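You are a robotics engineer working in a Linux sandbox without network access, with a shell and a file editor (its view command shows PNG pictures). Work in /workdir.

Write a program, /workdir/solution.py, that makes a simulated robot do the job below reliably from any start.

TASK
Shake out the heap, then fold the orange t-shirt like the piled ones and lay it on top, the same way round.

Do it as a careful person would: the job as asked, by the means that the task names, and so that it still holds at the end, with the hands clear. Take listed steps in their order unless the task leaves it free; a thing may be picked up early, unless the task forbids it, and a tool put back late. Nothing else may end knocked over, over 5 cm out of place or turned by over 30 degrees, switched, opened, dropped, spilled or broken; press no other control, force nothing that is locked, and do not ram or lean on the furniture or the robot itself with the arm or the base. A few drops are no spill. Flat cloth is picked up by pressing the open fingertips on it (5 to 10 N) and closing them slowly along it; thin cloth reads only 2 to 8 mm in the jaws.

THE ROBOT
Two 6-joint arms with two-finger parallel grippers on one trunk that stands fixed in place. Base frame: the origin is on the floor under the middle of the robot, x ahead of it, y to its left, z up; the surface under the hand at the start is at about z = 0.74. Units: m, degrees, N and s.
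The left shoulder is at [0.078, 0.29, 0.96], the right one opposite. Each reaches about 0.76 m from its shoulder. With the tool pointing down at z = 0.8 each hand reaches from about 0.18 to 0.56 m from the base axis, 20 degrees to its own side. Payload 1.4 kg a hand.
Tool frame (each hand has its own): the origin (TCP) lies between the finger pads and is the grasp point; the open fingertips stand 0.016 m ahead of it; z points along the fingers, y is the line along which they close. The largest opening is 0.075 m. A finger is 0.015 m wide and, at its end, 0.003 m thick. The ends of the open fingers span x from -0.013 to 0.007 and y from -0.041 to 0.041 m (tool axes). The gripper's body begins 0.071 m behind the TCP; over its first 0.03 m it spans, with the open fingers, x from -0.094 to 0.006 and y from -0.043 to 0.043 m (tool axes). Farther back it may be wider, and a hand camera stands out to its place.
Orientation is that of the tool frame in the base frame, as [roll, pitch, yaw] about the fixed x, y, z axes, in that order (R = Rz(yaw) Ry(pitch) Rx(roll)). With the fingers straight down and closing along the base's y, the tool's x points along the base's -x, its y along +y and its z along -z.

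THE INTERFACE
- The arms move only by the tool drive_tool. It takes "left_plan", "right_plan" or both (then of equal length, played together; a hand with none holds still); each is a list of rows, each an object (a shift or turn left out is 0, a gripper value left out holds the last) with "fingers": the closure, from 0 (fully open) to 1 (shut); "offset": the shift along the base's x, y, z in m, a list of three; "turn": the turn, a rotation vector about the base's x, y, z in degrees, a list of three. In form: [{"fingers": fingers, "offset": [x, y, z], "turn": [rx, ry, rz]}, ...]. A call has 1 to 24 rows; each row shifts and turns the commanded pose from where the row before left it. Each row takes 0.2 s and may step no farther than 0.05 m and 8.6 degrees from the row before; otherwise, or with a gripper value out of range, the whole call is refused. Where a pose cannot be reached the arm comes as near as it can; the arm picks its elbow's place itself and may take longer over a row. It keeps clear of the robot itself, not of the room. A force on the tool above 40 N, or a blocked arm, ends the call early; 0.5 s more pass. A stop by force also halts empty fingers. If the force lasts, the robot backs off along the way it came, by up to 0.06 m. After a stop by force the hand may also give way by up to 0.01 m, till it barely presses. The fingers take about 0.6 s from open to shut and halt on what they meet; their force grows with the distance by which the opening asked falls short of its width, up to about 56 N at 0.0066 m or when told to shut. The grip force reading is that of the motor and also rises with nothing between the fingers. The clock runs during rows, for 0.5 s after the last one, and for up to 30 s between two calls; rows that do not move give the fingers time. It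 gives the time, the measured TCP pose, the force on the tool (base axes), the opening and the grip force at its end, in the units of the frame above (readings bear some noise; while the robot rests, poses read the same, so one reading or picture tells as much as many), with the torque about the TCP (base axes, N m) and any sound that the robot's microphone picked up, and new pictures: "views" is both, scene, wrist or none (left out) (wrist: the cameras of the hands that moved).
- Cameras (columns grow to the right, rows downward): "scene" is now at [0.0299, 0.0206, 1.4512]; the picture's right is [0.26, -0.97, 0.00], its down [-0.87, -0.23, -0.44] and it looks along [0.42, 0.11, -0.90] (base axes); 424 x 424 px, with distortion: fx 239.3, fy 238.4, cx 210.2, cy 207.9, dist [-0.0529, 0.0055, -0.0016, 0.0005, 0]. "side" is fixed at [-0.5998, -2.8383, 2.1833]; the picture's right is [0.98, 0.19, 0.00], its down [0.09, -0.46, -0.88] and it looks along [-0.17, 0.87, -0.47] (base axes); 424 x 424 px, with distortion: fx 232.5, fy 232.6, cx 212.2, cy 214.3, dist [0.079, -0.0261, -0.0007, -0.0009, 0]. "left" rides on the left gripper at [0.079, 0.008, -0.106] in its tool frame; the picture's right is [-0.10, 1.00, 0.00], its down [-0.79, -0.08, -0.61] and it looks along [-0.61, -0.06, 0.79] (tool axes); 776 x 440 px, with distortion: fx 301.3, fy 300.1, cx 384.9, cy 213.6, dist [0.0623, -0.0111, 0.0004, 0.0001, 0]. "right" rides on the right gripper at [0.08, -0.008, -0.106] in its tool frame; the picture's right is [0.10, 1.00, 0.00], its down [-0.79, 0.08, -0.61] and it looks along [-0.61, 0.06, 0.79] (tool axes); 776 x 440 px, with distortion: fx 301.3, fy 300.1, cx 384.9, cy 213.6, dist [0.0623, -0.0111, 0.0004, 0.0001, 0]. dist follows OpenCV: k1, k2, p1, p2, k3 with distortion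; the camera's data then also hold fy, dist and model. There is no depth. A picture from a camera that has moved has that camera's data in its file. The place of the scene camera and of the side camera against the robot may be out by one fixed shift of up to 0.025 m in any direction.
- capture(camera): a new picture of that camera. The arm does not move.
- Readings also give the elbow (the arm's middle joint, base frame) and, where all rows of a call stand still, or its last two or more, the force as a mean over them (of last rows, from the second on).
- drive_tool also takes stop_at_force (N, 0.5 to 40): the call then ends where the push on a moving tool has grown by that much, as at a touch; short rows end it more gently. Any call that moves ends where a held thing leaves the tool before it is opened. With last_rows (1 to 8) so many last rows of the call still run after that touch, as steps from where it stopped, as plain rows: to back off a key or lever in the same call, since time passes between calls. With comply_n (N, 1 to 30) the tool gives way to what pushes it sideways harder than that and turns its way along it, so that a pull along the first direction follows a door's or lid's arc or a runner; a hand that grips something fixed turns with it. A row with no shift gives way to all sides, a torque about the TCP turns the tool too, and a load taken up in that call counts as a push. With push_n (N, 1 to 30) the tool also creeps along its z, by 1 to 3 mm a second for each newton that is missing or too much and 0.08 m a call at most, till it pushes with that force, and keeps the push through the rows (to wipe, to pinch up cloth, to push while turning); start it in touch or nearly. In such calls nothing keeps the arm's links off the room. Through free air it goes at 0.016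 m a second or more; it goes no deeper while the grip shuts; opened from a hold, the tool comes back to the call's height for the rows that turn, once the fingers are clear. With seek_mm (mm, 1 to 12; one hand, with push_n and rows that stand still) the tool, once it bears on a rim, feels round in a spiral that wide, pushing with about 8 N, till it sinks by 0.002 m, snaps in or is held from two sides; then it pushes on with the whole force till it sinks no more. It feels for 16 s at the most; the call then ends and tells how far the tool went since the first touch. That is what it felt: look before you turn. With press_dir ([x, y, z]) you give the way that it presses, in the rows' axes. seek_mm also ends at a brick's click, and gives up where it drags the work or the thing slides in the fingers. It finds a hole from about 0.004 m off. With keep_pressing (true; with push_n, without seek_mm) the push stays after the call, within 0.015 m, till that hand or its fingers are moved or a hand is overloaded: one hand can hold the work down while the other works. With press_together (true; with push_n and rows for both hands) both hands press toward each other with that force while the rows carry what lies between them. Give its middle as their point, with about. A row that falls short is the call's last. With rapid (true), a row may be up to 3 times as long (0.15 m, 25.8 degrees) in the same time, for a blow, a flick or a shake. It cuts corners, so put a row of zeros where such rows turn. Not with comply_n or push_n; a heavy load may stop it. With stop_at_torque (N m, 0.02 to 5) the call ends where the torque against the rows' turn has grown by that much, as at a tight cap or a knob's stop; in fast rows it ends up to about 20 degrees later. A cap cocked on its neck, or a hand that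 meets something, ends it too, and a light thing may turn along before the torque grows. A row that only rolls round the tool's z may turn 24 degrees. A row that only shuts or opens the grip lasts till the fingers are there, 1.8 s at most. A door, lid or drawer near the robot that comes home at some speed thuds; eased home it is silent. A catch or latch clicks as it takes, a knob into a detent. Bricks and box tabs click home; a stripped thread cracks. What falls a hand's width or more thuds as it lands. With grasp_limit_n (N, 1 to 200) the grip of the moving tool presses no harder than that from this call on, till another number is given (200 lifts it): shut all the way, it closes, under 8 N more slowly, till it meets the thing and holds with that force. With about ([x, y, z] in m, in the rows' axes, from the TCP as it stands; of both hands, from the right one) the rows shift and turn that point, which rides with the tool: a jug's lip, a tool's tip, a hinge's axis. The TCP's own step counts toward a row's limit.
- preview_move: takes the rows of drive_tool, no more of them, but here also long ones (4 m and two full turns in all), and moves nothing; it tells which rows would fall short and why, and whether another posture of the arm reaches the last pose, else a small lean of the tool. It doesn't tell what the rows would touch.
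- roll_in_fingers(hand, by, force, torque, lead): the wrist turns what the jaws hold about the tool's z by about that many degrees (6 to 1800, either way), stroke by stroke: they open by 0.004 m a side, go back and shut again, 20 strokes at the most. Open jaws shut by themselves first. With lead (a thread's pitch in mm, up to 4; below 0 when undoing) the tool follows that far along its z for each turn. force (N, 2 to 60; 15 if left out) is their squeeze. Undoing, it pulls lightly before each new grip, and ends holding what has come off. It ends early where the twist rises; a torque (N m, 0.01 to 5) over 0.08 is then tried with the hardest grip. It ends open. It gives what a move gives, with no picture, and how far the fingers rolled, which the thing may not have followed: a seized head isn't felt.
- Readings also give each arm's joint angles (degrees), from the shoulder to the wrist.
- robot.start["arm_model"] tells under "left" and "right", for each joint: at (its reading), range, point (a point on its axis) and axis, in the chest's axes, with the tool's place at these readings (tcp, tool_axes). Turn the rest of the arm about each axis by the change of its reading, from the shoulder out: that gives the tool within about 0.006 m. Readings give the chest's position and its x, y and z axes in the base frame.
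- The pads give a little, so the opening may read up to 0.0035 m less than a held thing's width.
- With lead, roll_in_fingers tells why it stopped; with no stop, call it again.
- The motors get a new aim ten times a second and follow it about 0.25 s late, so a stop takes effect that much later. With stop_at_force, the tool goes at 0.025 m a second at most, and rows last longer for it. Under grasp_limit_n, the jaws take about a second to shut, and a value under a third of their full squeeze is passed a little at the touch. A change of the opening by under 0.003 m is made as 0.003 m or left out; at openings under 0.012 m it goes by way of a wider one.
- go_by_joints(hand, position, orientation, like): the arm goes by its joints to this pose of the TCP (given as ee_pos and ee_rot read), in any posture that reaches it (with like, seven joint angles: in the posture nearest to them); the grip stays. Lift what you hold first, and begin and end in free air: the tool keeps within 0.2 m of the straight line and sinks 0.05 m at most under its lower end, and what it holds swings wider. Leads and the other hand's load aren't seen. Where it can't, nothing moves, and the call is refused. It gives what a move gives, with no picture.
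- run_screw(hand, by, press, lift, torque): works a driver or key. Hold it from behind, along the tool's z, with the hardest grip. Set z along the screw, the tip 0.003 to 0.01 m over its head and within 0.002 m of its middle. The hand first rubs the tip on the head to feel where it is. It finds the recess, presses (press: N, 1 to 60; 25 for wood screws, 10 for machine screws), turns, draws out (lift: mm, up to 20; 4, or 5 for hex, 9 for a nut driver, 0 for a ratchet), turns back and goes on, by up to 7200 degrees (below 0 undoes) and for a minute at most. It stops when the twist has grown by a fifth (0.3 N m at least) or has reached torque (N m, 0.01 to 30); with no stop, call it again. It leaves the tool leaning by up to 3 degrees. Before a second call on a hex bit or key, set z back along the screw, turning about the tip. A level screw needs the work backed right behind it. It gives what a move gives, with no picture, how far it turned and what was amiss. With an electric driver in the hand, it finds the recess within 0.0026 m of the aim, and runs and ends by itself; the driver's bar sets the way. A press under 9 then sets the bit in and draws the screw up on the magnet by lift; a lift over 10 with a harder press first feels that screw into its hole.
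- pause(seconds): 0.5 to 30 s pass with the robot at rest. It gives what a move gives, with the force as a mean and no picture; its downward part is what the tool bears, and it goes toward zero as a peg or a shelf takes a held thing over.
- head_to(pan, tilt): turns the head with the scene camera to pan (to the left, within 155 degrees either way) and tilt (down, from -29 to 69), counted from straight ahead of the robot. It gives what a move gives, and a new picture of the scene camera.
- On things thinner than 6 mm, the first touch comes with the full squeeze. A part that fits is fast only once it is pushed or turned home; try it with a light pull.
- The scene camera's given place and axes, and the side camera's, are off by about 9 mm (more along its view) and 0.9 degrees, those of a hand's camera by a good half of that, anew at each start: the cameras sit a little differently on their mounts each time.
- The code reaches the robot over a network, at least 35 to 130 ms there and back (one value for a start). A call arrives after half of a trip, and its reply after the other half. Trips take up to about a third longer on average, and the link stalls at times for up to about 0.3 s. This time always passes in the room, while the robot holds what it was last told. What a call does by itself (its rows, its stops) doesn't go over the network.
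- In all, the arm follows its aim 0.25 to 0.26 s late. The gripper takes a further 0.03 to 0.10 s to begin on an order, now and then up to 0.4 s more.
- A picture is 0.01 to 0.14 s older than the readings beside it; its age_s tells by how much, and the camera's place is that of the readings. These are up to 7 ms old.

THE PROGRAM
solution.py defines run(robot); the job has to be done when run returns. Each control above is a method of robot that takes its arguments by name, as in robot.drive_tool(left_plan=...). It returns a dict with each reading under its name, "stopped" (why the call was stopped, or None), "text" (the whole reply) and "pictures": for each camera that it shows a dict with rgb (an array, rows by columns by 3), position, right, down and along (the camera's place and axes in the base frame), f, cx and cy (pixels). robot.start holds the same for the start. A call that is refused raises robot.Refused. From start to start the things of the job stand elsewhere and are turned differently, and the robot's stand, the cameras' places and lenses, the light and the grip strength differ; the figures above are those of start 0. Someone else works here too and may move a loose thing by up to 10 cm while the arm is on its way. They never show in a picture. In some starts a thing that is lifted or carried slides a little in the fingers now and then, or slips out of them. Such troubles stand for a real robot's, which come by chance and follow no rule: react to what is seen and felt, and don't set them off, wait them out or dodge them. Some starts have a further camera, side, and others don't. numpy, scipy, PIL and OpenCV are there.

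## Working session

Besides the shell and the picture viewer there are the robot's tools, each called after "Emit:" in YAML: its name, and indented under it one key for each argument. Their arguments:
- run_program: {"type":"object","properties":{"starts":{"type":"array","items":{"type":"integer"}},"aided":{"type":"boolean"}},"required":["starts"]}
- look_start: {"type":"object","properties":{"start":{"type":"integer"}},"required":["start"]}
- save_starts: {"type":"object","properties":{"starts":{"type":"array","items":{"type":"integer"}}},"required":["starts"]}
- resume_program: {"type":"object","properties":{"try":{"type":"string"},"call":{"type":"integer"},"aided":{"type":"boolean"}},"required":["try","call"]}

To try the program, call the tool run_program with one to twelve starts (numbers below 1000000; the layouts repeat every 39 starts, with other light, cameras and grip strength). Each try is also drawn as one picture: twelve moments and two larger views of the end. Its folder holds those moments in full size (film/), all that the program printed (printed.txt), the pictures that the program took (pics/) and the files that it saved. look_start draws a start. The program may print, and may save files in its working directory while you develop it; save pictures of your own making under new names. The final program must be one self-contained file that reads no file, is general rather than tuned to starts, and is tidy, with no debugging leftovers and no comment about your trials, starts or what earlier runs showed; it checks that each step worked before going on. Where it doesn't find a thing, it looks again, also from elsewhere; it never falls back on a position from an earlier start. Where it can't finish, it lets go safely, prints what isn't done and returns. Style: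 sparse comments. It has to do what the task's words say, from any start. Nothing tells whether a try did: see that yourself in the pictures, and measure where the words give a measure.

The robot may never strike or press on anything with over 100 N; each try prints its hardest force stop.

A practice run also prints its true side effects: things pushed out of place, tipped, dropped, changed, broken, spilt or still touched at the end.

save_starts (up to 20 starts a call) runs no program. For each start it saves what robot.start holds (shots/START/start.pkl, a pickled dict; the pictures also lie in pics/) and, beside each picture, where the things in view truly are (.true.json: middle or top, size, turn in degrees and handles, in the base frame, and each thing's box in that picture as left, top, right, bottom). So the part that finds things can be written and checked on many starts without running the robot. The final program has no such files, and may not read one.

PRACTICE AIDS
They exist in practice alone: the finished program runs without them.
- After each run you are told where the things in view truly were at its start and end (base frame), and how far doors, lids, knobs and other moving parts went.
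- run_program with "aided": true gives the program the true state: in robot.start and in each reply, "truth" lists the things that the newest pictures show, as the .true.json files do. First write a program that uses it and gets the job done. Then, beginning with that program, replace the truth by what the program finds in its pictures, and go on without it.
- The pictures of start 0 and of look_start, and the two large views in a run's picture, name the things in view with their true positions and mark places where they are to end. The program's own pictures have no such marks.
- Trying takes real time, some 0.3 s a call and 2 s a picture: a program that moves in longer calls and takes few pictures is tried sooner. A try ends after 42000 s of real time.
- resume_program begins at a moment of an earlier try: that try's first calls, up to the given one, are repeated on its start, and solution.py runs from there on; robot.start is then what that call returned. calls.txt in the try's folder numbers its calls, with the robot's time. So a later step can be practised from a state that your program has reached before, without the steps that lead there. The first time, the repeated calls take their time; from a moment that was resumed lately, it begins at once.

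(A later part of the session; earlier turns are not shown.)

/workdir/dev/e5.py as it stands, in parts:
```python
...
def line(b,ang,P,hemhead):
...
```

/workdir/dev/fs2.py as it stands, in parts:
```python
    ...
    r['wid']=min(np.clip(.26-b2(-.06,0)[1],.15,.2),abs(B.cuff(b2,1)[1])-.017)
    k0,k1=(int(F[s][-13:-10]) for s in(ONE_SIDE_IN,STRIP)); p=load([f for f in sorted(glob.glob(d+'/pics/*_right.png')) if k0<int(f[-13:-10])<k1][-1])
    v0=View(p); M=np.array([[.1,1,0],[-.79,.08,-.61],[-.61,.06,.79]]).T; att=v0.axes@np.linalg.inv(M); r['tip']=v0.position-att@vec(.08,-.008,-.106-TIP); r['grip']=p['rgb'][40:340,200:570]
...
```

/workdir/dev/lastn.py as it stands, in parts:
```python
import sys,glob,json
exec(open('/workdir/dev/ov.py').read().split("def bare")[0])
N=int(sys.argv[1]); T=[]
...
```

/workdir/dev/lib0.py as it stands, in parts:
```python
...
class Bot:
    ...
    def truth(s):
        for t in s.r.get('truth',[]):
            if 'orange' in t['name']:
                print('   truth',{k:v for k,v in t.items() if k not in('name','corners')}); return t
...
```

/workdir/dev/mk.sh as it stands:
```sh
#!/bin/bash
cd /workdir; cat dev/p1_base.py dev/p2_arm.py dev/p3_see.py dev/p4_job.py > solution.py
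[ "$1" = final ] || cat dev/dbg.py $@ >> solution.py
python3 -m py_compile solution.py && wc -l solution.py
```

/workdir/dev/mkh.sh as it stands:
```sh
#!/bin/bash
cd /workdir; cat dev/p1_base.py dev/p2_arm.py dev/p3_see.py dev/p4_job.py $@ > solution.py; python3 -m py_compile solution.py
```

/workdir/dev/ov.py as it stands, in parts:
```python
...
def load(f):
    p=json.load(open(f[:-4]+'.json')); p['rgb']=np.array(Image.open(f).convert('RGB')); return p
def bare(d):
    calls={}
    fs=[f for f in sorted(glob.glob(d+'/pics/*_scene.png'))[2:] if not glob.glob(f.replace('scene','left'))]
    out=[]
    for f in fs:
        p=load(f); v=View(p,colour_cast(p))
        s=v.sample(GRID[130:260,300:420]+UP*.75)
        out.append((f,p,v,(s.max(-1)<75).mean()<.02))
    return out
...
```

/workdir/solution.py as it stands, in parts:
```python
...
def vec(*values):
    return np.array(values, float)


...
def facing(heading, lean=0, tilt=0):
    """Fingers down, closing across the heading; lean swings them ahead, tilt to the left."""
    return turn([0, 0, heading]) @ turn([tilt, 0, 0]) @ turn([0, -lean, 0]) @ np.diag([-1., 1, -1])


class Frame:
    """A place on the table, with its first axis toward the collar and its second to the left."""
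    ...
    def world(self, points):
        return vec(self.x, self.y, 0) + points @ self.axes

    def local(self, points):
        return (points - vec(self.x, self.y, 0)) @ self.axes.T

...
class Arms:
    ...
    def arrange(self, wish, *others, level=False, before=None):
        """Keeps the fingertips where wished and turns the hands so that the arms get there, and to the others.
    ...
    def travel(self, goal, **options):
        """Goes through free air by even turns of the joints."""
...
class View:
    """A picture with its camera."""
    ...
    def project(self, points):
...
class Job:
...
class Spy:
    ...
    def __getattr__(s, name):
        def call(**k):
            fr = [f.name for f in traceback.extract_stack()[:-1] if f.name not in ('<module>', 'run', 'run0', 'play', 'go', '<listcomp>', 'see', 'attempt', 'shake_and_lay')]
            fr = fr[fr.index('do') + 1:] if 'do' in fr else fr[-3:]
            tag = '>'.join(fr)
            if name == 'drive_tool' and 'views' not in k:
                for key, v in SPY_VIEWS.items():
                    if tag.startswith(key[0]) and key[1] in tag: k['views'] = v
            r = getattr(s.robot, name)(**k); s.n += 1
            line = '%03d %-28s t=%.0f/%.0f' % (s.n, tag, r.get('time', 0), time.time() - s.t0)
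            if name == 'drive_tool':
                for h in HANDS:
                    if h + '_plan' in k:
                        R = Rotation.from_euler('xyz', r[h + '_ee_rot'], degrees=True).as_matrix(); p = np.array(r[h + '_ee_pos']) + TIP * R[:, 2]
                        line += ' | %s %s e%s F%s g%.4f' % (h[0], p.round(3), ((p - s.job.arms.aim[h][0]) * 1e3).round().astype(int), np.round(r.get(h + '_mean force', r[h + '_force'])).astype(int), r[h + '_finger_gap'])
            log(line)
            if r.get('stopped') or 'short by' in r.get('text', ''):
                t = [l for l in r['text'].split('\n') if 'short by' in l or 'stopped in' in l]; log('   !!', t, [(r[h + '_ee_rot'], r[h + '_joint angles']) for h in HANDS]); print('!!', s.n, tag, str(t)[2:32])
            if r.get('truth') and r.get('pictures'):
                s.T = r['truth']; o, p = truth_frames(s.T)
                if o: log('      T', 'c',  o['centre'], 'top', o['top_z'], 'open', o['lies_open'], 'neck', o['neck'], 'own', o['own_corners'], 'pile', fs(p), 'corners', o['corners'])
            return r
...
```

View /workdir/m1.png

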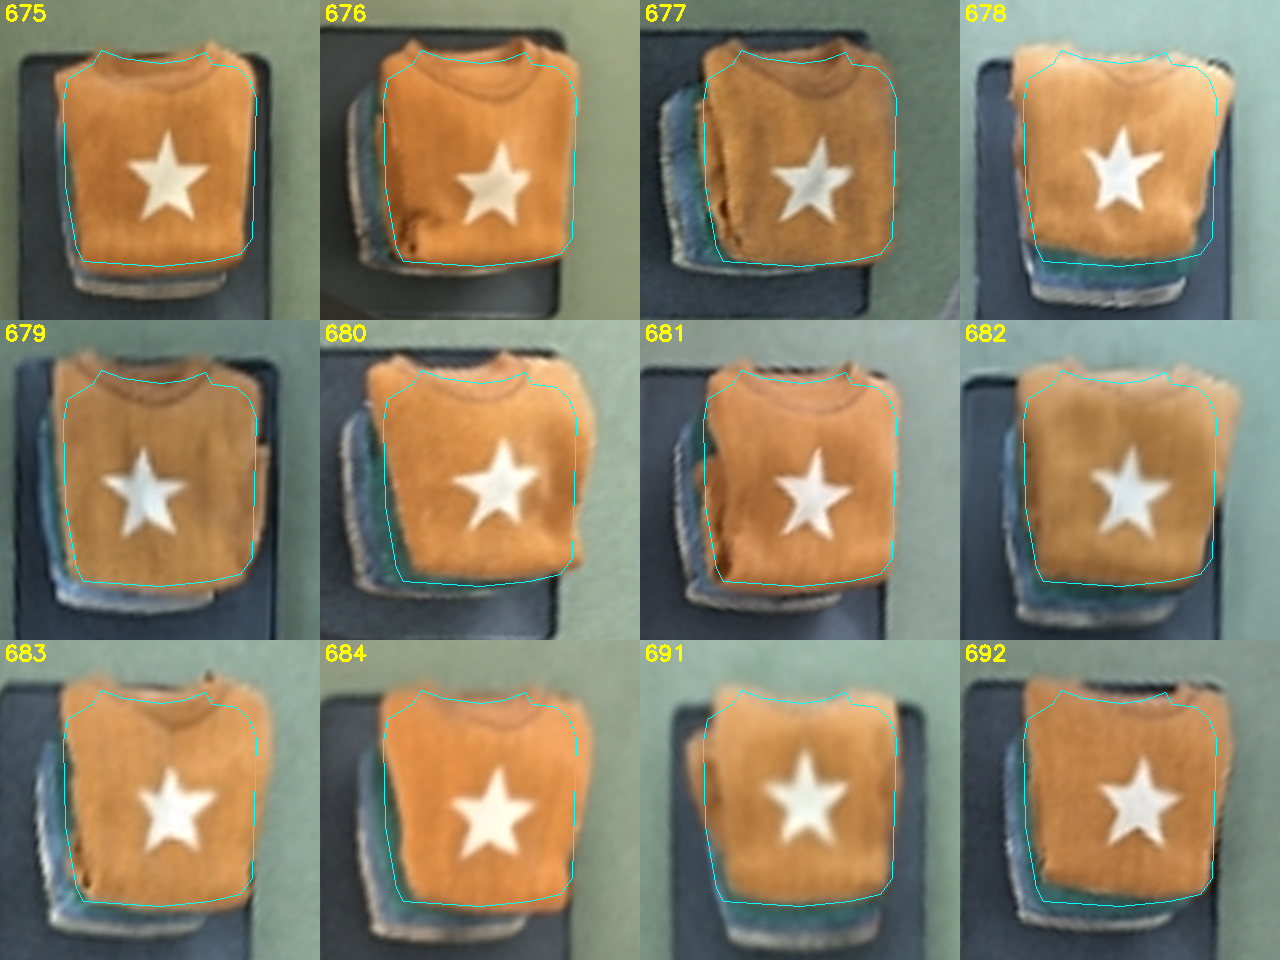

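View /workdir/m.png

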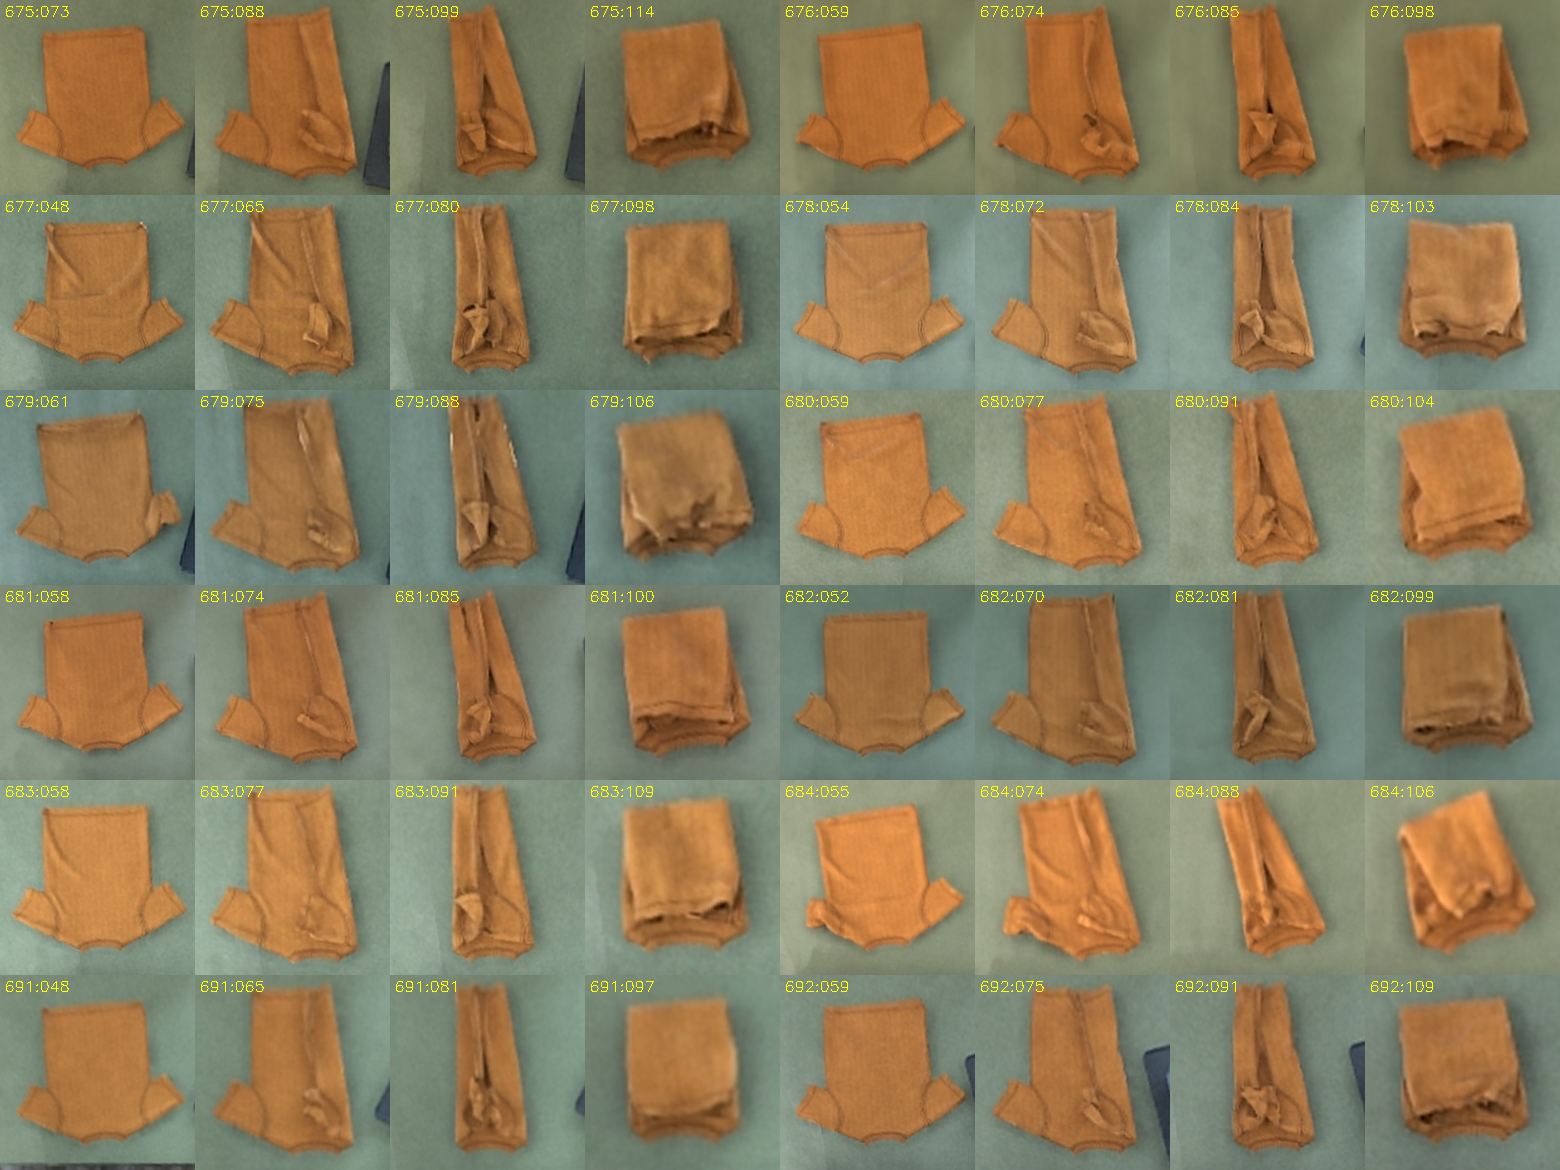

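```bash
cd /workdir && dev/mk.sh final && awk 'length>120' solution.py; python -m pyflakes solution.py 2>/dev/null; grep -n "truth\|open(\|pickle\|print(" solution.py; ls -d runs/*_start70[2-9] runs/*_start71[0-3] 2>/dev/null
```

```text
1370 solution.py
1370:        print('Not done:', flaw)
```

Emit:
run_program:
  starts: [685,686,687,688,689,690,693,694,695,696,697,698]

```text
start 685: the program ran to its end; ended at 291 s after 116 calls; force stops 0; side effects: none; picture: runs/094_start685/film.png
truly, at the start (base frame, m): orange baby t-shirt middle [0.396, 0.175, 0.742], its own corners (two of the hem, then the upper outer ends) [[0.238, 0.336, 0.742], [0.196, 0.07, 0.744], [0.45, -0.046, 0.743], [0.516, 0.367, 0.743]], the middle of its top edge [0.555, 0.149, 0.742], 100% lying open; folded teal t-shirt middle [0.386, -0.226, 0.794], turned -79.0 degrees; folded blue t-shirt middle [0.39, -0.219, 0.774], turned -78.0 degrees; folded cream t-shirt middle [0.388, -0.222, 0.754], turned -80.0 degrees; clothes tray middle [0.387, -0.225, 0.746], turned -79.0 degrees
truly, at the end (base frame, m): orange baby t-shirt middle [0.384, -0.234, 0.818], its own corners (two of the hem, then the upper outer ends) [[0.428, -0.178, 0.808], [0.433, -0.253, 0.808], [0.422, -0.214, 0.814], [0.395, -0.194, 0.814]], the middle of its top edge [0.481, -0.223, 0.797], 30% lying open; folded teal t-shirt middle [0.386, -0.229, 0.794], turned -80.0 degrees

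start 686: the program ran to its end; ended at 306 s after 125 calls; force stops 0; side effects: none; picture: runs/094_start686/film.png
truly, at the start (base frame, m): orange baby t-shirt middle [0.384, 0.219, 0.742], its own corners (two of the hem, then the upper outer ends) [[0.174, 0.303, 0.742], [0.243, 0.043, 0.744], [0.522, 0.039, 0.743], [0.416, 0.443, 0.743]], the middle of its top edge [0.54, 0.26, 0.742], 100% lying open; folded teal t-shirt middle [0.296, -0.242, 0.794], turned -81.0 degrees; folded blue t-shirt middle [0.3, -0.235, 0.774], turned -80.0 degrees; folded cream t-shirt middle [0.298, -0.239, 0.754], turned -81.0 degrees; clothes tray middle [0.297, -0.241, 0.746], turned -81.0 degrees
truly, at the end (base frame, m): orange baby t-shirt middle [0.293, -0.251, 0.818], its own corners (two of the hem, then the upper outer ends) [[0.347, -0.205, 0.809], [0.38, -0.29, 0.818], [0.3, -0.228, 0.83], [0.332, -0.258, 0.813]], the middle of its top edge [0.377, -0.243, 0.806], 28% lying open; folded teal t-shirt middle [0.3, -0.25, 0.794], turned -80.0 degrees; folded blue t-shirt middle [0.304, -0.243, 0.774], turned -79.0 degrees; folded cream t-shirt middle [0.302, -0.246, 0.754], turned -81.0 degrees; clothes tray middle [0.297, -0.241, 0.746], turned -81.0 degrees

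start 687: the program ran to its end; ended at 286 s after 117 calls; force stops 0; side effects: none; picture: runs/094_start687/film.png
truly, at the start (base frame, m): orange baby t-shirt middle [0.389, 0.066, 0.742], its own corners (two of the hem, then the upper outer ends) [[0.256, 0.249, 0.742], [0.175, -0.008, 0.744], [0.41, -0.16, 0.743], [0.536, 0.239, 0.743]], the middle of its top edge [0.543, 0.018, 0.742], 100% lying open; folded teal t-shirt middle [0.335, -0.4, 0.794], turned -80.0 degrees; folded blue t-shirt middle [0.339, -0.393, 0.774], turned -79.0 degrees; folded cream t-shirt middle [0.337, -0.396, 0.754], turned -81.0 degrees; clothes tray middle [0.336, -0.399, 0.746], turned -80.0 degrees
truly, at the end (base frame, m): orange baby t-shirt middle [0.329, -0.4, 0.817], its own corners (two of the hem, then the upper outer ends) [[0.4, -0.344, 0.812], [0.38, -0.427, 0.815], [0.356, -0.383, 0.823], [0.346, -0.405, 0.809]], the middle of its top edge [0.424, -0.376, 0.803], 30% lying open; folded teal t-shirt middle [0.335, -0.4, 0.794], turned -80.0 degrees; folded blue t-shirt middle [0.339, -0.393, 0.774], turned -79.0 degrees; folded cream t-shirt middle [0.337, -0.396, 0.754], turned -81.0 degrees; clothes tray middle [0.336, -0.399, 0.746], turned -80.0 degrees

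start 688: the program ran to its end; ended at 271 s after 114 calls; force stops 0; side effects: none; picture: runs/094_start688/film.png
truly, at the start (base frame, m): orange baby t-shirt middle [0.438, 0.084, 0.742], its own corners (two of the hem, then the upper outer ends) [[0.224, 0.156, 0.742], [0.307, -0.1, 0.744], [0.587, -0.087, 0.743], [0.457, 0.31, 0.743]], the middle of its top edge [0.591, 0.134, 0.742], 100% lying open; folded teal t-shirt middle [0.314, -0.289, 0.794], turned -89.0 degrees; folded blue t-shirt middle [0.319, -0.287, 0.774], turned -88.0 degrees; folded cream t-shirt middle [0.316, -0.291, 0.754], turned -90.0 degrees; clothes tray middle [0.315, -0.288, 0.746], turned -89.0 degrees
truly, at the end (base frame, m): orange baby t-shirt middle [0.309, -0.284, 0.818], its own corners (two of the hem, then the upper outer ends) [[0.356, -0.258, 0.811], [0.361, -0.299, 0.813], [0.329, -0.281, 0.824], [0.324, -0.281, 0.822]], the middle of its top edge [0.407, -0.297, 0.8], 31% lying open; folded teal t-shirt middle [0.314, -0.289, 0.794], turned -89.0 degrees; folded blue t-shirt middle [0.319, -0.287, 0.774], turned -88.0 degrees; folded cream t-shirt middle [0.316, -0.291, 0.754], turned -90.0 degrees; clothes tray middle [0.315, -0.288, 0.746], turned -89.0 degrees

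start 689: the program ran to its end; ended at 283 s after 114 calls; force stops 0; side effects: none; picture: runs/094_start689/film.png
truly, at the start (base frame, m): orange baby t-shirt middle [0.41, 0.04, 0.742], its own corners (two of the hem, then the upper outer ends) [[0.198, 0.119, 0.742], [0.273, -0.14, 0.744], [0.553, -0.137, 0.743], [0.437, 0.265, 0.743]], the middle of its top edge [0.565, 0.085, 0.742], 100% lying open; folded teal t-shirt middle [0.365, -0.405, 0.794], turned -103.0 degrees; folded blue t-shirt middle [0.368, -0.413, 0.774], turned -102.0 degrees; folded cream t-shirt middle [0.364, -0.416, 0.754], turned -104.0 degrees; clothes tray middle [0.366, -0.405, 0.746], turned -103.0 degrees
truly, at the end (base frame, m): orange baby t-shirt middle [0.365, -0.412, 0.817], its own corners (two of the hem, then the upper outer ends) [[0.421, -0.403, 0.818], [0.399, -0.459, 0.811], [0.38, -0.42, 0.814], [0.391, -0.429, 0.809]], the middle of its top edge [0.456, -0.435, 0.791], 31% lying open; folded teal t-shirt middle [0.365, -0.405, 0.794], turned -103.0 degrees; folded blue t-shirt middle [0.368, -0.413, 0.774], turned -102.0 degrees; folded cream t-shirt middle [0.364, -0.416, 0.754], turned -104.0 degrees; clothes tray middle [0.366, -0.405, 0.746], turned -103.0 degrees

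start 690: the program ran to its end; ended at 319 s after 130 calls; force stops 0; side effects: none; picture: runs/094_start690/film.png
truly, at the start (base frame, m): orange baby t-shirt middle [0.425, 0.107, 0.742], its own corners (two of the hem, then the upper outer ends) [[0.207, 0.167, 0.742], [0.305, -0.084, 0.744], [0.583, -0.055, 0.743], [0.431, 0.334, 0.743]], the middle of its top edge [0.575, 0.166, 0.742], 100% lying open; folded teal t-shirt middle [0.39, -0.317, 0.794], turned -89.0 degrees; folded blue t-shirt middle [0.395, -0.315, 0.774], turned -88.0 degrees; folded cream t-shirt middle [0.391, -0.319, 0.754], turned -90.0 degrees; clothes tray middle [0.391, -0.316, 0.746], turned -89.0 degrees
truly, at the end (base frame, m): orange baby t-shirt middle [0.38, -0.322, 0.818], its own corners (two of the hem, then the upper outer ends) [[0.464, -0.285, 0.811], [0.429, -0.401, 0.806], [0.426, -0.318, 0.818], [0.388, -0.336, 0.815]], the middle of its top edge [0.468, -0.309, 0.809], 28% lying open; folded teal t-shirt middle [0.39, -0.317, 0.794], turned -89.0 degrees; folded blue t-shirt middle [0.395, -0.315, 0.774], turned -88.0 degrees; folded cream t-shirt middle [0.391, -0.319, 0.754], turned -90.0 degrees; clothes tray middle [0.391, -0.316, 0.746], turned -89.0 degrees

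start 693: the program ran to its end; ended at 269 s after 110 calls; force stops 0; side effects: none; picture: runs/094_start693/film.png
truly, at the start (base frame, m): orange baby t-shirt middle [0.396, 0.023, 0.742], its own corners (two of the hem, then the upper outer ends) [[0.25, 0.196, 0.742], [0.188, -0.066, 0.744], [0.434, -0.2, 0.743], [0.53, 0.206, 0.743]], the middle of its top edge [0.553, -0.014, 0.742], 100% lying open; folded teal t-shirt middle [0.285, -0.333, 0.794], turned -87.0 degrees; folded blue t-shirt middle [0.29, -0.33, 0.774], turned -86.0 degrees; folded cream t-shirt middle [0.287, -0.334, 0.754], turned -88.0 degrees; clothes tray middle [0.286, -0.333, 0.746], turned -87.0 degrees
truly, at the end (base frame, m): orange baby t-shirt middle [0.276, -0.334, 0.818], its own corners (two of the hem, then the upper outer ends) [[0.331, -0.289, 0.811], [0.347, -0.375, 0.805], [0.297, -0.334, 0.831], [0.29, -0.302, 0.821]], the middle of its top edge [0.369, -0.343, 0.806], 30% lying open; folded teal t-shirt middle [0.285, -0.333, 0.794], turned -87.0 degrees; folded blue t-shirt middle [0.29, -0.33, 0.774], turned -86.0 degrees; folded cream t-shirt middle [0.287, -0.334, 0.754], turned -88.0 degrees; clothes tray middle [0.286, -0.333, 0.746], turned -87.0 degrees

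start 694: the program ran to its end; ended at 300 s after 119 calls; force stops 0; side effects: none; picture: runs/094_start694/film.png
truly, at the start (base frame, m): orange baby t-shirt middle [0.448, 0.187, 0.742], its own corners (two of the hem, then the upper outer ends) [[0.231, 0.25, 0.742], [0.325, -0.002, 0.744], [0.603, 0.022, 0.743], [0.457, 0.414, 0.743]], the middle of its top edge [0.599, 0.244, 0.742], 100% lying open; folded teal t-shirt middle [0.344, -0.212, 0.794], turned -79.0 degrees; folded blue t-shirt middle [0.348, -0.205, 0.774], turned -78.0 degrees; folded cream t-shirt middle [0.346, -0.209, 0.754], turned -79.0 degrees; clothes tray middle [0.345, -0.211, 0.746], turned -79.0 degrees
truly, at the end (base frame, m): orange baby t-shirt middle [0.343, -0.212, 0.819], its own corners (two of the hem, then the upper outer ends) [[0.394, -0.154, 0.811], [0.419, -0.237, 0.809], [0.381, -0.196, 0.823], [0.325, -0.216, 0.809]], the middle of its top edge [0.432, -0.19, 0.803], 28% lying open; folded teal t-shirt middle [0.344, -0.212, 0.794], turned -79.0 degrees; folded blue t-shirt middle [0.348, -0.205, 0.774], turned -78.0 degrees; folded cream t-shirt middle [0.346, -0.209, 0.754], turned -79.0 degrees

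start 695: the program ran to its end; ended at 319 s after 124 calls; force stops 0; side effects: none; picture: runs/094_start695/film.png
truly, at the start (base frame, m): orange baby t-shirt middle [0.428, 0.046, 0.742], its own corners (two of the hem, then the upper outer ends) [[0.211, 0.111, 0.742], [0.303, -0.142, 0.744], [0.582, -0.12, 0.743], [0.439, 0.273, 0.743]], the middle of its top edge [0.58, 0.101, 0.742], 100% lying open; folded teal t-shirt middle [0.352, -0.393, 0.794], turned -81.0 degrees; folded blue t-shirt middle [0.356, -0.386, 0.774], turned -80.0 degrees; folded cream t-shirt middle [0.354, -0.39, 0.754], turned -81.0 degrees; clothes tray middle [0.353, -0.392, 0.746], turned -81.0 degrees
truly, at the end (base frame, m): orange baby t-shirt middle [0.354, -0.394, 0.817], its own corners (two of the hem, then the upper outer ends) [[0.406, -0.369, 0.814], [0.412, -0.428, 0.813], [0.398, -0.375, 0.825], [0.361, -0.399, 0.809]], the middle of its top edge [0.448, -0.387, 0.797], 30% lying open; folded teal t-shirt middle [0.355, -0.397, 0.794], turned -81.0 degrees; folded blue t-shirt middle [0.359, -0.39, 0.774], turned -80.0 degrees; folded cream t-shirt middle [0.357, -0.393, 0.754], turned -81.0 degrees; clothes tray middle [0.353, -0.392, 0.746], turned -81.0 degrees

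start 696: the program ran to its end; ended at 276 s after 114 calls; force stops 0; side effects: none; picture: runs/094_start696/film.png
truly, at the start (base frame, m): orange baby t-shirt middle [0.385, 0.068, 0.742], its own corners (two of the hem, then the upper outer ends) [[0.234, 0.237, 0.742], [0.18, -0.027, 0.744], [0.43, -0.154, 0.743], [0.513, 0.256, 0.743]], the middle of its top edge [0.543, 0.036, 0.742], 100% lying open; folded teal t-shirt middle [0.299, -0.385, 0.794], turned -90.0 degrees; folded blue t-shirt middle [0.303, -0.383, 0.774], turned -89.0 degrees; folded cream t-shirt middle [0.299, -0.387, 0.754], turned -91.0 degrees; clothes tray middle [0.3, -0.384, 0.746], turned -90.0 degrees
truly, at the end (base frame, m): orange baby t-shirt middle [0.287, -0.378, 0.819], its own corners (two of the hem, then the upper outer ends) [[0.329, -0.359, 0.806], [0.355, -0.41, 0.808], [0.313, -0.358, 0.832], [0.294, -0.377, 0.819]], the middle of its top edge [0.383, -0.376, 0.806], 29% lying open; folded teal t-shirt middle [0.299, -0.385, 0.794], turned -90.0 degrees; folded blue t-shirt middle [0.303, -0.383, 0.774], turned -89.0 degrees; folded cream t-shirt middle [0.299, -0.387, 0.754], turned -91.0 degrees; clothes tray middle [0.3, -0.384, 0.746], turned -90.0 degrees

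start 697: the program ran to its end; ended at 291 s after 117 calls; force stops 0; side effects: none; picture: runs/094_start697/film.png
truly, at the start (base frame, m): orange baby t-shirt middle [0.371, 0.065, 0.742], its own corners (two of the hem, then the upper outer ends) [[0.182, 0.191, 0.742], [0.195, -0.078, 0.744], [0.468, -0.139, 0.743], [0.448, 0.278, 0.743]], the middle of its top edge [0.531, 0.073, 0.742], 100% lying open; folded teal t-shirt middle [0.328, -0.349, 0.794], turned -81.0 degrees; folded blue t-shirt middle [0.332, -0.342, 0.774], turned -81.0 degrees; folded cream t-shirt middle [0.33, -0.345, 0.754], turned -82.0 degrees; clothes tray middle [0.329, -0.348, 0.746], turned -81.0 degrees
truly, at the end (base frame, m): orange baby t-shirt middle [0.33, -0.349, 0.818], its own corners (two of the hem, then the upper outer ends) [[0.406, -0.281, 0.811], [0.411, -0.395, 0.808], [0.365, -0.325, 0.821], [0.348, -0.28, 0.818]], the middle of its top edge [0.408, -0.355, 0.811], 27% lying open; folded teal t-shirt middle [0.326, -0.345, 0.794], turned -83.0 degrees; folded blue t-shirt middle [0.33, -0.339, 0.774], turned -82.0 degrees; folded cream t-shirt middle [0.328, -0.343, 0.754], turned -83.0 degrees; clothes tray middle [0.329, -0.348, 0.746], turned -81.0 degrees

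start 698: the program ran to its end; ended at 300 s after 121 calls; force stops 0; side effects: none; picture: runs/094_start698/film.png
truly, at the start (base frame, m): orange baby t-shirt middle [0.383, 0.26, 0.742], its own corners (two of the hem, then the upper outer ends) [[0.196, 0.389, 0.742], [0.205, 0.12, 0.744], [0.477, 0.054, 0.743], [0.463, 0.472, 0.743]], the middle of its top edge [0.543, 0.265, 0.742], 100% lying open; folded teal t-shirt middle [0.398, -0.169, 0.794], turned -84.0 degrees; folded blue t-shirt middle [0.403, -0.163, 0.774], turned -83.0 degrees; folded cream t-shirt middle [0.401, -0.168, 0.754], turned -85.0 degrees; clothes tray middle [0.399, -0.168, 0.746], turned -84.0 degrees
truly, at the end (base frame, m): orange baby t-shirt middle [0.397, -0.183, 0.818], its own corners (two of the hem, then the upper outer ends) [[0.453, -0.097, 0.806], [0.462, -0.195, 0.809], [0.387, -0.21, 0.812], [0.412, -0.18, 0.809]], the middle of its top edge [0.49, -0.173, 0.805], 29% lying open
```

```bash
cd /workdir; cmp solution.py runs/094_start685/solution.py && echo same; python dev/fin.py 094 685 686 687 688 689 690 693 694 695 696 697 698
```

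```text
same
 685 beyond near  -5 far  -4 right   5 left  -4 | size 167 x 159 (176 x 158) fill 0.89 turn  -3 star [-20.  -8.] 
 686 beyond near  -6 far   0 right  16 left  -1 | size 171 x 173 (176 x 158) fill 0.90 turn   3 star [-27. -15.] 
 687 beyond near   4 far  -3 right   1 left   4 | size 178 x 162 (176 x 158) fill 0.87 turn   2 star [-25.   7.] 
 688 beyond near   2 far   1 right   2 left   2 | size 179 x 162 (176 x 158) fill 0.91 turn  -3 star [-20.  -5.] 
 689 beyond near  -5 far  -8 right   7 left  -4 | size 163 x 161 (176 x 158) fill 0.87 turn  -5 star [-16.  -1.] 
 690 beyond near   3 far  -6 right  15 left  -2 | size 174 x 171 (176 x 158) fill 0.86 turn  -3 star [-38.   2.] 
 693 beyond near   3 far  -2 right   6 left  11 | size 176 x 175 (176 x 158) fill 0.87 turn  -3 star [-28.  -4.] 
 694 beyond near  -5 far  -0 right  -6 left  -5 | size 171 x 147 (176 x 158) fill 0.94 turn  -1 star [-19.  -2.] 
 695 beyond near  -4 far  -8 right  -9 left  -9 | size 164 x 140 (176 x 158) fill 0.80 turn -10 star [-12.  -2.] 
 696 beyond near   5 far   2 right  -9 left   4 | size 183 x 152 (176 x 158) fill 0.93 turn   2 star [-28.   3.] 
 697 beyond near -11 far  -5 right   9 left  -3 | size 159 x 164 (176 x 158) fill 0.88 turn  -1 star [-35.   1.] 
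 698 beyond near  -5 far   0 right   8 left   0 | size 171 x 166 (176 x 158) fill 0.87 turn   6 star [-22. -22.] 
```

View /workdir/m.png

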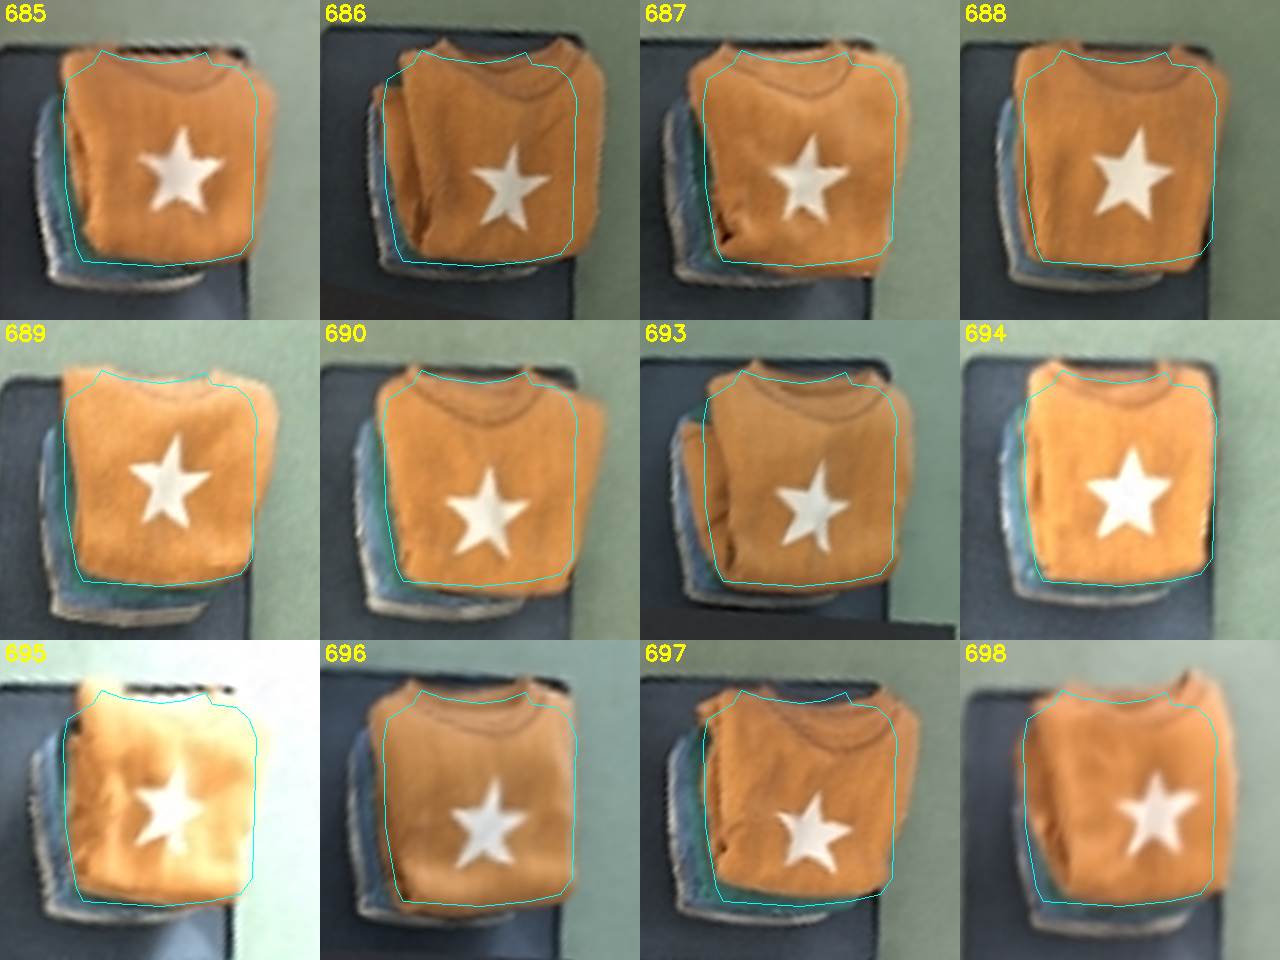

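```bash
cd /workdir && cp solution.py dev/final_094.py && cat > dev/t_top.py <<'E'


def run(robot):
    import json, os
    job = Job(robot); arms = job.arms
    P = {686: (.300, -.250, 10), 690: (.390, -.317, 1), 693: (.285, -.333, 3), 695: (.355, -.397, 9), 698: (.398, -.169, 6), 697: (.326, -.345, 7)}
    p = Frame(*P[int(os.getcwd().split('start')[-1].split('_')[0])])
    att = facing(p.angle, -30); tip = p(0, 0, 1.03) - att @ vec(.08, -.008, -.122)
    att = max((facing(p.angle, lean) for lean in (-12, 12)), key=lambda a: -(a @ vec(-.61, .06, .79))[2])
    tip = p(0, 0, 1.04) - att @ vec(.08, -.008, -.122)
    arms.travel(arms.arrange({'right': (tip, att)}), views='wrist', openings=[.075], rest=2)
    T = arms.reading['truth']; json.dump(T, open('truth.json', 'w'))
    for t in T:
        if 'orange' in t['name'] or 'teal' in t['name']: print({k: v for k, v in t.items() if k in ('name', 'size', 'yaw', 'top_z', 'centre', 'corners')})
E
dev/mkh.sh dev/t_top.py
```

```text
(no output)
```

Emit:
resume_program:
  try: "094_start693"
  call: 110
  aided: true

```text
start 693: the program ran to its end; ended at 271 s after 1 calls; force stops 0; side effects: none; picture: runs/095_start693/film.png
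truly, at the start (base frame, m): orange baby t-shirt middle [0.396, 0.023, 0.742], its own corners (two of the hem, then the upper outer ends) [[0.25, 0.196, 0.742], [0.188, -0.066, 0.744], [0.434, -0.2, 0.743], [0.53, 0.206, 0.743]], the middle of its top edge [0.553, -0.014, 0.742], 100% lying open; folded teal t-shirt middle [0.285, -0.333, 0.794], turned -87.0 degrees; folded blue t-shirt middle [0.29, -0.33, 0.774], turned -86.0 degrees; folded cream t-shirt middle [0.287, -0.334, 0.754], turned -88.0 degrees; clothes tray middle [0.286, -0.333, 0.746], turned -87.0 degrees
truly, at the end (base frame, m): orange baby t-shirt middle [0.276, -0.334, 0.818], its own corners (two of the hem, then the upper outer ends) [[0.331, -0.289, 0.811], [0.347, -0.375, 0.805], [0.297, -0.334, 0.831], [0.29, -0.302, 0.821]], the middle of its top edge [0.369, -0.343, 0.806], 30% lying open; folded teal t-shirt middle [0.285, -0.333, 0.794], turned -87.0 degrees; folded blue t-shirt middle [0.29, -0.33, 0.774], turned -86.0 degrees; folded cream t-shirt middle [0.287, -0.334, 0.754], turned -88.0 degrees; clothes tray middle [0.286, -0.333, 0.746], turned -87.0 degrees
{'name': 'orange baby t-shirt', 'centre': [0.276, -0.334, 0.818], 'corners': [[0.194, -0.281, 0.821], [0.207, -0.405, 0.821], [0.357, -0.419, 0.802], [0.357, -0.258, 0.807]], 'top_z': 0.842}
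{'name': 'folded teal t-shirt', 'centre': [0.285, -0.333, 0.794], 'size': [0.163, 0.178, 0.02], 'yaw': -87.0}
```

Emit:
resume_program:
  try: "094_start698"
  call: 121
  aided: true

```text
start 698: the program ran to its end; ended at 303 s after 1 calls; force stops 0; side effects: none; picture: runs/096_start698/film.png
truly, at the start (base frame, m): orange baby t-shirt middle [0.383, 0.26, 0.742], its own corners (two of the hem, then the upper outer ends) [[0.196, 0.389, 0.742], [0.205, 0.12, 0.744], [0.477, 0.054, 0.743], [0.463, 0.472, 0.743]], the middle of its top edge [0.543, 0.265, 0.742], 100% lying open; folded teal t-shirt middle [0.398, -0.169, 0.794], turned -84.0 degrees; folded blue t-shirt middle [0.403, -0.163, 0.774], turned -83.0 degrees; folded cream t-shirt middle [0.401, -0.168, 0.754], turned -85.0 degrees; clothes tray middle [0.399, -0.168, 0.746], turned -84.0 degrees
truly, at the end (base frame, m): orange baby t-shirt middle [0.397, -0.183, 0.818], its own corners (two of the hem, then the upper outer ends) [[0.453, -0.097, 0.806], [0.462, -0.195, 0.809], [0.387, -0.21, 0.812], [0.412, -0.18, 0.809]], the middle of its top edge [0.49, -0.173, 0.805], 29% lying open; folded teal t-shirt middle [0.402, -0.178, 0.794], turned -83.0 degrees; folded blue t-shirt middle [0.407, -0.172, 0.774], turned -83.0 degrees; folded cream t-shirt middle [0.404, -0.176, 0.754], turned -84.0 degrees; clothes tray middle [0.399, -0.168, 0.746], turned -84.0 degrees
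{'name': 'orange baby t-shirt', 'centre': [0.397, -0.183, 0.818], 'corners': [[0.315, -0.134, 0.828], [0.336, -0.261, 0.821], [0.503, -0.233, 0.807], [0.461, -0.092, 0.82]], 'top_z': 0.838}
{'name': 'folded teal t-shirt', 'centre': [0.402, -0.178, 0.794], 'size': [0.163, 0.178, 0.02], 'yaw': -83.0}
```

Emit:
resume_program:
  try: "094_start690"
  call: 130
  aided: true

```text
start 690: the program ran to its end; ended at 321 s after 1 calls; force stops 0; side effects: none; picture: runs/097_start690/film.png
truly, at the start (base frame, m): orange baby t-shirt middle [0.425, 0.107, 0.742], its own corners (two of the hem, then the upper outer ends) [[0.207, 0.167, 0.742], [0.305, -0.084, 0.744], [0.583, -0.055, 0.743], [0.431, 0.334, 0.743]], the middle of its top edge [0.575, 0.166, 0.742], 100% lying open; folded teal t-shirt middle [0.39, -0.317, 0.794], turned -89.0 degrees; folded blue t-shirt middle [0.395, -0.315, 0.774], turned -88.0 degrees; folded cream t-shirt middle [0.391, -0.319, 0.754], turned -90.0 degrees; clothes tray middle [0.391, -0.316, 0.746], turned -89.0 degrees
truly, at the end (base frame, m): orange baby t-shirt middle [0.38, -0.322, 0.818], its own corners (two of the hem, then the upper outer ends) [[0.464, -0.285, 0.811], [0.429, -0.401, 0.806], [0.426, -0.318, 0.818], [0.388, -0.336, 0.815]], the middle of its top edge [0.468, -0.309, 0.809], 28% lying open; folded teal t-shirt middle [0.39, -0.317, 0.794], turned -89.0 degrees; folded blue t-shirt middle [0.395, -0.315, 0.774], turned -88.0 degrees; folded cream t-shirt middle [0.391, -0.319, 0.754], turned -90.0 degrees; clothes tray middle [0.391, -0.316, 0.746], turned -89.0 degrees
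{'name': 'orange baby t-shirt', 'centre': [0.38, -0.322, 0.818], 'corners': [[0.309, -0.259, 0.82], [0.299, -0.384, 0.818], [0.451, -0.414, 0.809], [0.459, -0.24, 0.813]], 'top_z': 0.837}
{'name': 'folded teal t-shirt', 'centre': [0.39, -0.317, 0.794], 'size': [0.163, 0.178, 0.02], 'yaw': -89.0}
```

Emit:
resume_program:
  try: "094_start695"
  call: 124
  aided: true

```text
start 695: the program ran to its end; ended at 321 s after 1 calls; force stops 0; side effects: none; picture: runs/098_start695/film.png
truly, at the start (base frame, m): orange baby t-shirt middle [0.428, 0.046, 0.742], its own corners (two of the hem, then the upper outer ends) [[0.211, 0.111, 0.742], [0.303, -0.142, 0.744], [0.582, -0.12, 0.743], [0.439, 0.273, 0.743]], the middle of its top edge [0.58, 0.101, 0.742], 100% lying open; folded teal t-shirt middle [0.352, -0.393, 0.794], turned -81.0 degrees; folded blue t-shirt middle [0.356, -0.386, 0.774], turned -80.0 degrees; folded cream t-shirt middle [0.354, -0.39, 0.754], turned -81.0 degrees; clothes tray middle [0.353, -0.392, 0.746], turned -81.0 degrees
truly, at the end (base frame, m): orange baby t-shirt middle [0.354, -0.394, 0.817], its own corners (two of the hem, then the upper outer ends) [[0.406, -0.369, 0.814], [0.412, -0.428, 0.813], [0.398, -0.375, 0.825], [0.361, -0.399, 0.809]], the middle of its top edge [0.448, -0.387, 0.797], 30% lying open; folded teal t-shirt middle [0.355, -0.397, 0.794], turned -81.0 degrees; folded blue t-shirt middle [0.359, -0.39, 0.774], turned -80.0 degrees; folded cream t-shirt middle [0.357, -0.393, 0.754], turned -81.0 degrees; clothes tray middle [0.353, -0.392, 0.746], turned -81.0 degrees
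{'name': 'orange baby t-shirt', 'centre': [0.354, -0.394, 0.817], 'corners': [[0.267, -0.341, 0.82], [0.275, -0.463, 0.823], [0.443, -0.475, 0.804], [0.444, -0.319, 0.807]], 'top_z': 0.84}
{'name': 'folded teal t-shirt', 'centre': [0.355, -0.397, 0.794], 'size': [0.163, 0.178, 0.02], 'yaw': -81.0}
```

Emit:
resume_program:
  try: "094_start686"
  call: 125
  aided: true

```text
start 686: the program ran to its end; ended at 309 s after 1 calls; force stops 0; side effects: none; picture: runs/099_start686/film.png
truly, at the start (base frame, m): orange baby t-shirt middle [0.384, 0.219, 0.742], its own corners (two of the hem, then the upper outer ends) [[0.174, 0.303, 0.742], [0.243, 0.043, 0.744], [0.522, 0.039, 0.743], [0.416, 0.443, 0.743]], the middle of its top edge [0.54, 0.26, 0.742], 100% lying open; folded teal t-shirt middle [0.296, -0.242, 0.794], turned -81.0 degrees; folded blue t-shirt middle [0.3, -0.235, 0.774], turned -80.0 degrees; folded cream t-shirt middle [0.298, -0.239, 0.754], turned -81.0 degrees; clothes tray middle [0.297, -0.241, 0.746], turned -81.0 degrees
truly, at the end (base frame, m): orange baby t-shirt middle [0.293, -0.251, 0.818], its own corners (two of the hem, then the upper outer ends) [[0.347, -0.205, 0.809], [0.38, -0.29, 0.818], [0.3, -0.228, 0.83], [0.332, -0.258, 0.813]], the middle of its top edge [0.377, -0.243, 0.806], 28% lying open; folded teal t-shirt middle [0.3, -0.25, 0.794], turned -80.0 degrees; folded blue t-shirt middle [0.304, -0.243, 0.774], turned -79.0 degrees; folded cream t-shirt middle [0.302, -0.246, 0.754], turned -81.0 degrees; clothes tray middle [0.297, -0.241, 0.746], turned -81.0 degrees
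{'name': 'orange baby t-shirt', 'centre': [0.293, -0.251, 0.818], 'corners': [[0.209, -0.206, 0.825], [0.236, -0.331, 0.82], [0.387, -0.31, 0.81], [0.355, -0.161, 0.82]], 'top_z': 0.842}
{'name': 'folded teal t-shirt', 'centre': [0.3, -0.25, 0.794], 'size': [0.163, 0.178, 0.02], 'yaw': -80.0}
```

```bash
cd /workdir && cp dev/final_094.py solution.py
```

```text
(no output)
```

```bash
cd /workdir && cmp solution.py runs/094_start685/solution.py && echo restored; cat > dev/top5.py <<'E'
import sys,glob,json
exec(open('/workdir/dev/ov.py').read().split("def bare")[0])
T=[]
for d in sorted(glob.glob('/workdir/runs/09[5-9]_start*')):
    tr=json.load(open(d+'/truth.json')); o=[t for t in tr if 'orange' in t['name']][0]; t=[t for t in tr if 'teal' in t['name']][0]
    p=Frame(*t['centre'][:2],t['yaw']+90); c=p.local(np.array(o['corners']))[:,:2]*1e3
    print(d[-3:],'corners',c.round().astype(int).tolist(),'neck',(p.local(np.array(o['neck']))[:2]*1e3).round(),'hem',(p.local(np.array(o['own_corners'][:2]))[:,:2]*1e3).round().tolist(),'pile half 89 x 81.5')
    q=load(sorted(glob.glob(d+'/pics/*_right.png'))[-1]); v=View(q); n=440; r=.13; print('   eye',(p.local(v.position)*1e3).round())
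    a,b=np.meshgrid(np.linspace(r,-r,n),np.linspace(r,-r,n),indexing='ij')
    im=cv2.remap(q['rgb'],v.project(p.world(np.dstack([a,b,0*a+.818]))).astype(np.float32),None,cv2.INTER_CUBIC)
    cv2.putText(im,d[-3:],(4,20),0,.7,(255,255,0),2); cv2.line(im,(10,430),(10+int(.015/.26*n),430),(255,255,0),3); T.append(im)
T.append(T[0]*0)
Image.fromarray(np.vstack([np.hstack(T[:3]),np.hstack(T[3:])])).save('/workdir/m.png')
E
python dev/top5.py
```

```text
restored
693 corners [[-88, 57], [-82, -68], [67, -90], [76, 71]] neck [ 83. -14.] hem [[48.0, 42.0], [60.0, -45.0]] pile half 89 x 81.5
   eye [ 1.000e+00 -3.000e+00  1.041e+03]
698 corners [[-81, 54], [-76, -74], [94, -67], [69, 78]] neck [88. -6.] hem [[60.0, 74.0], [57.0, -24.0]] pile half 89 x 81.5
   eye [ -38.    9. 1028.]
690 corners [[-80, 59], [-92, -65], [59, -98], [70, 76]] neck [78.  7.] hem [[75.0, 31.0], [38.0, -85.0]] pile half 89 x 81.5
   eye [ -19.   -2. 1033.]
695 corners [[-78, 69], [-89, -53], [75, -91], [100, 63]] neck [93. -5.] hem [[55.0, 20.0], [51.0, -40.0]] pile half 89 x 81.5
   eye [ -14.    2. 1042.]
686 corners [[-82, 59], [-77, -69], [75, -74], [70, 78]] neck [77. -6.] hem [[54.0, 36.0], [72.0, -53.0]] pile half 89 x 81.5
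   eye [  -0.   -2. 1042.]
```

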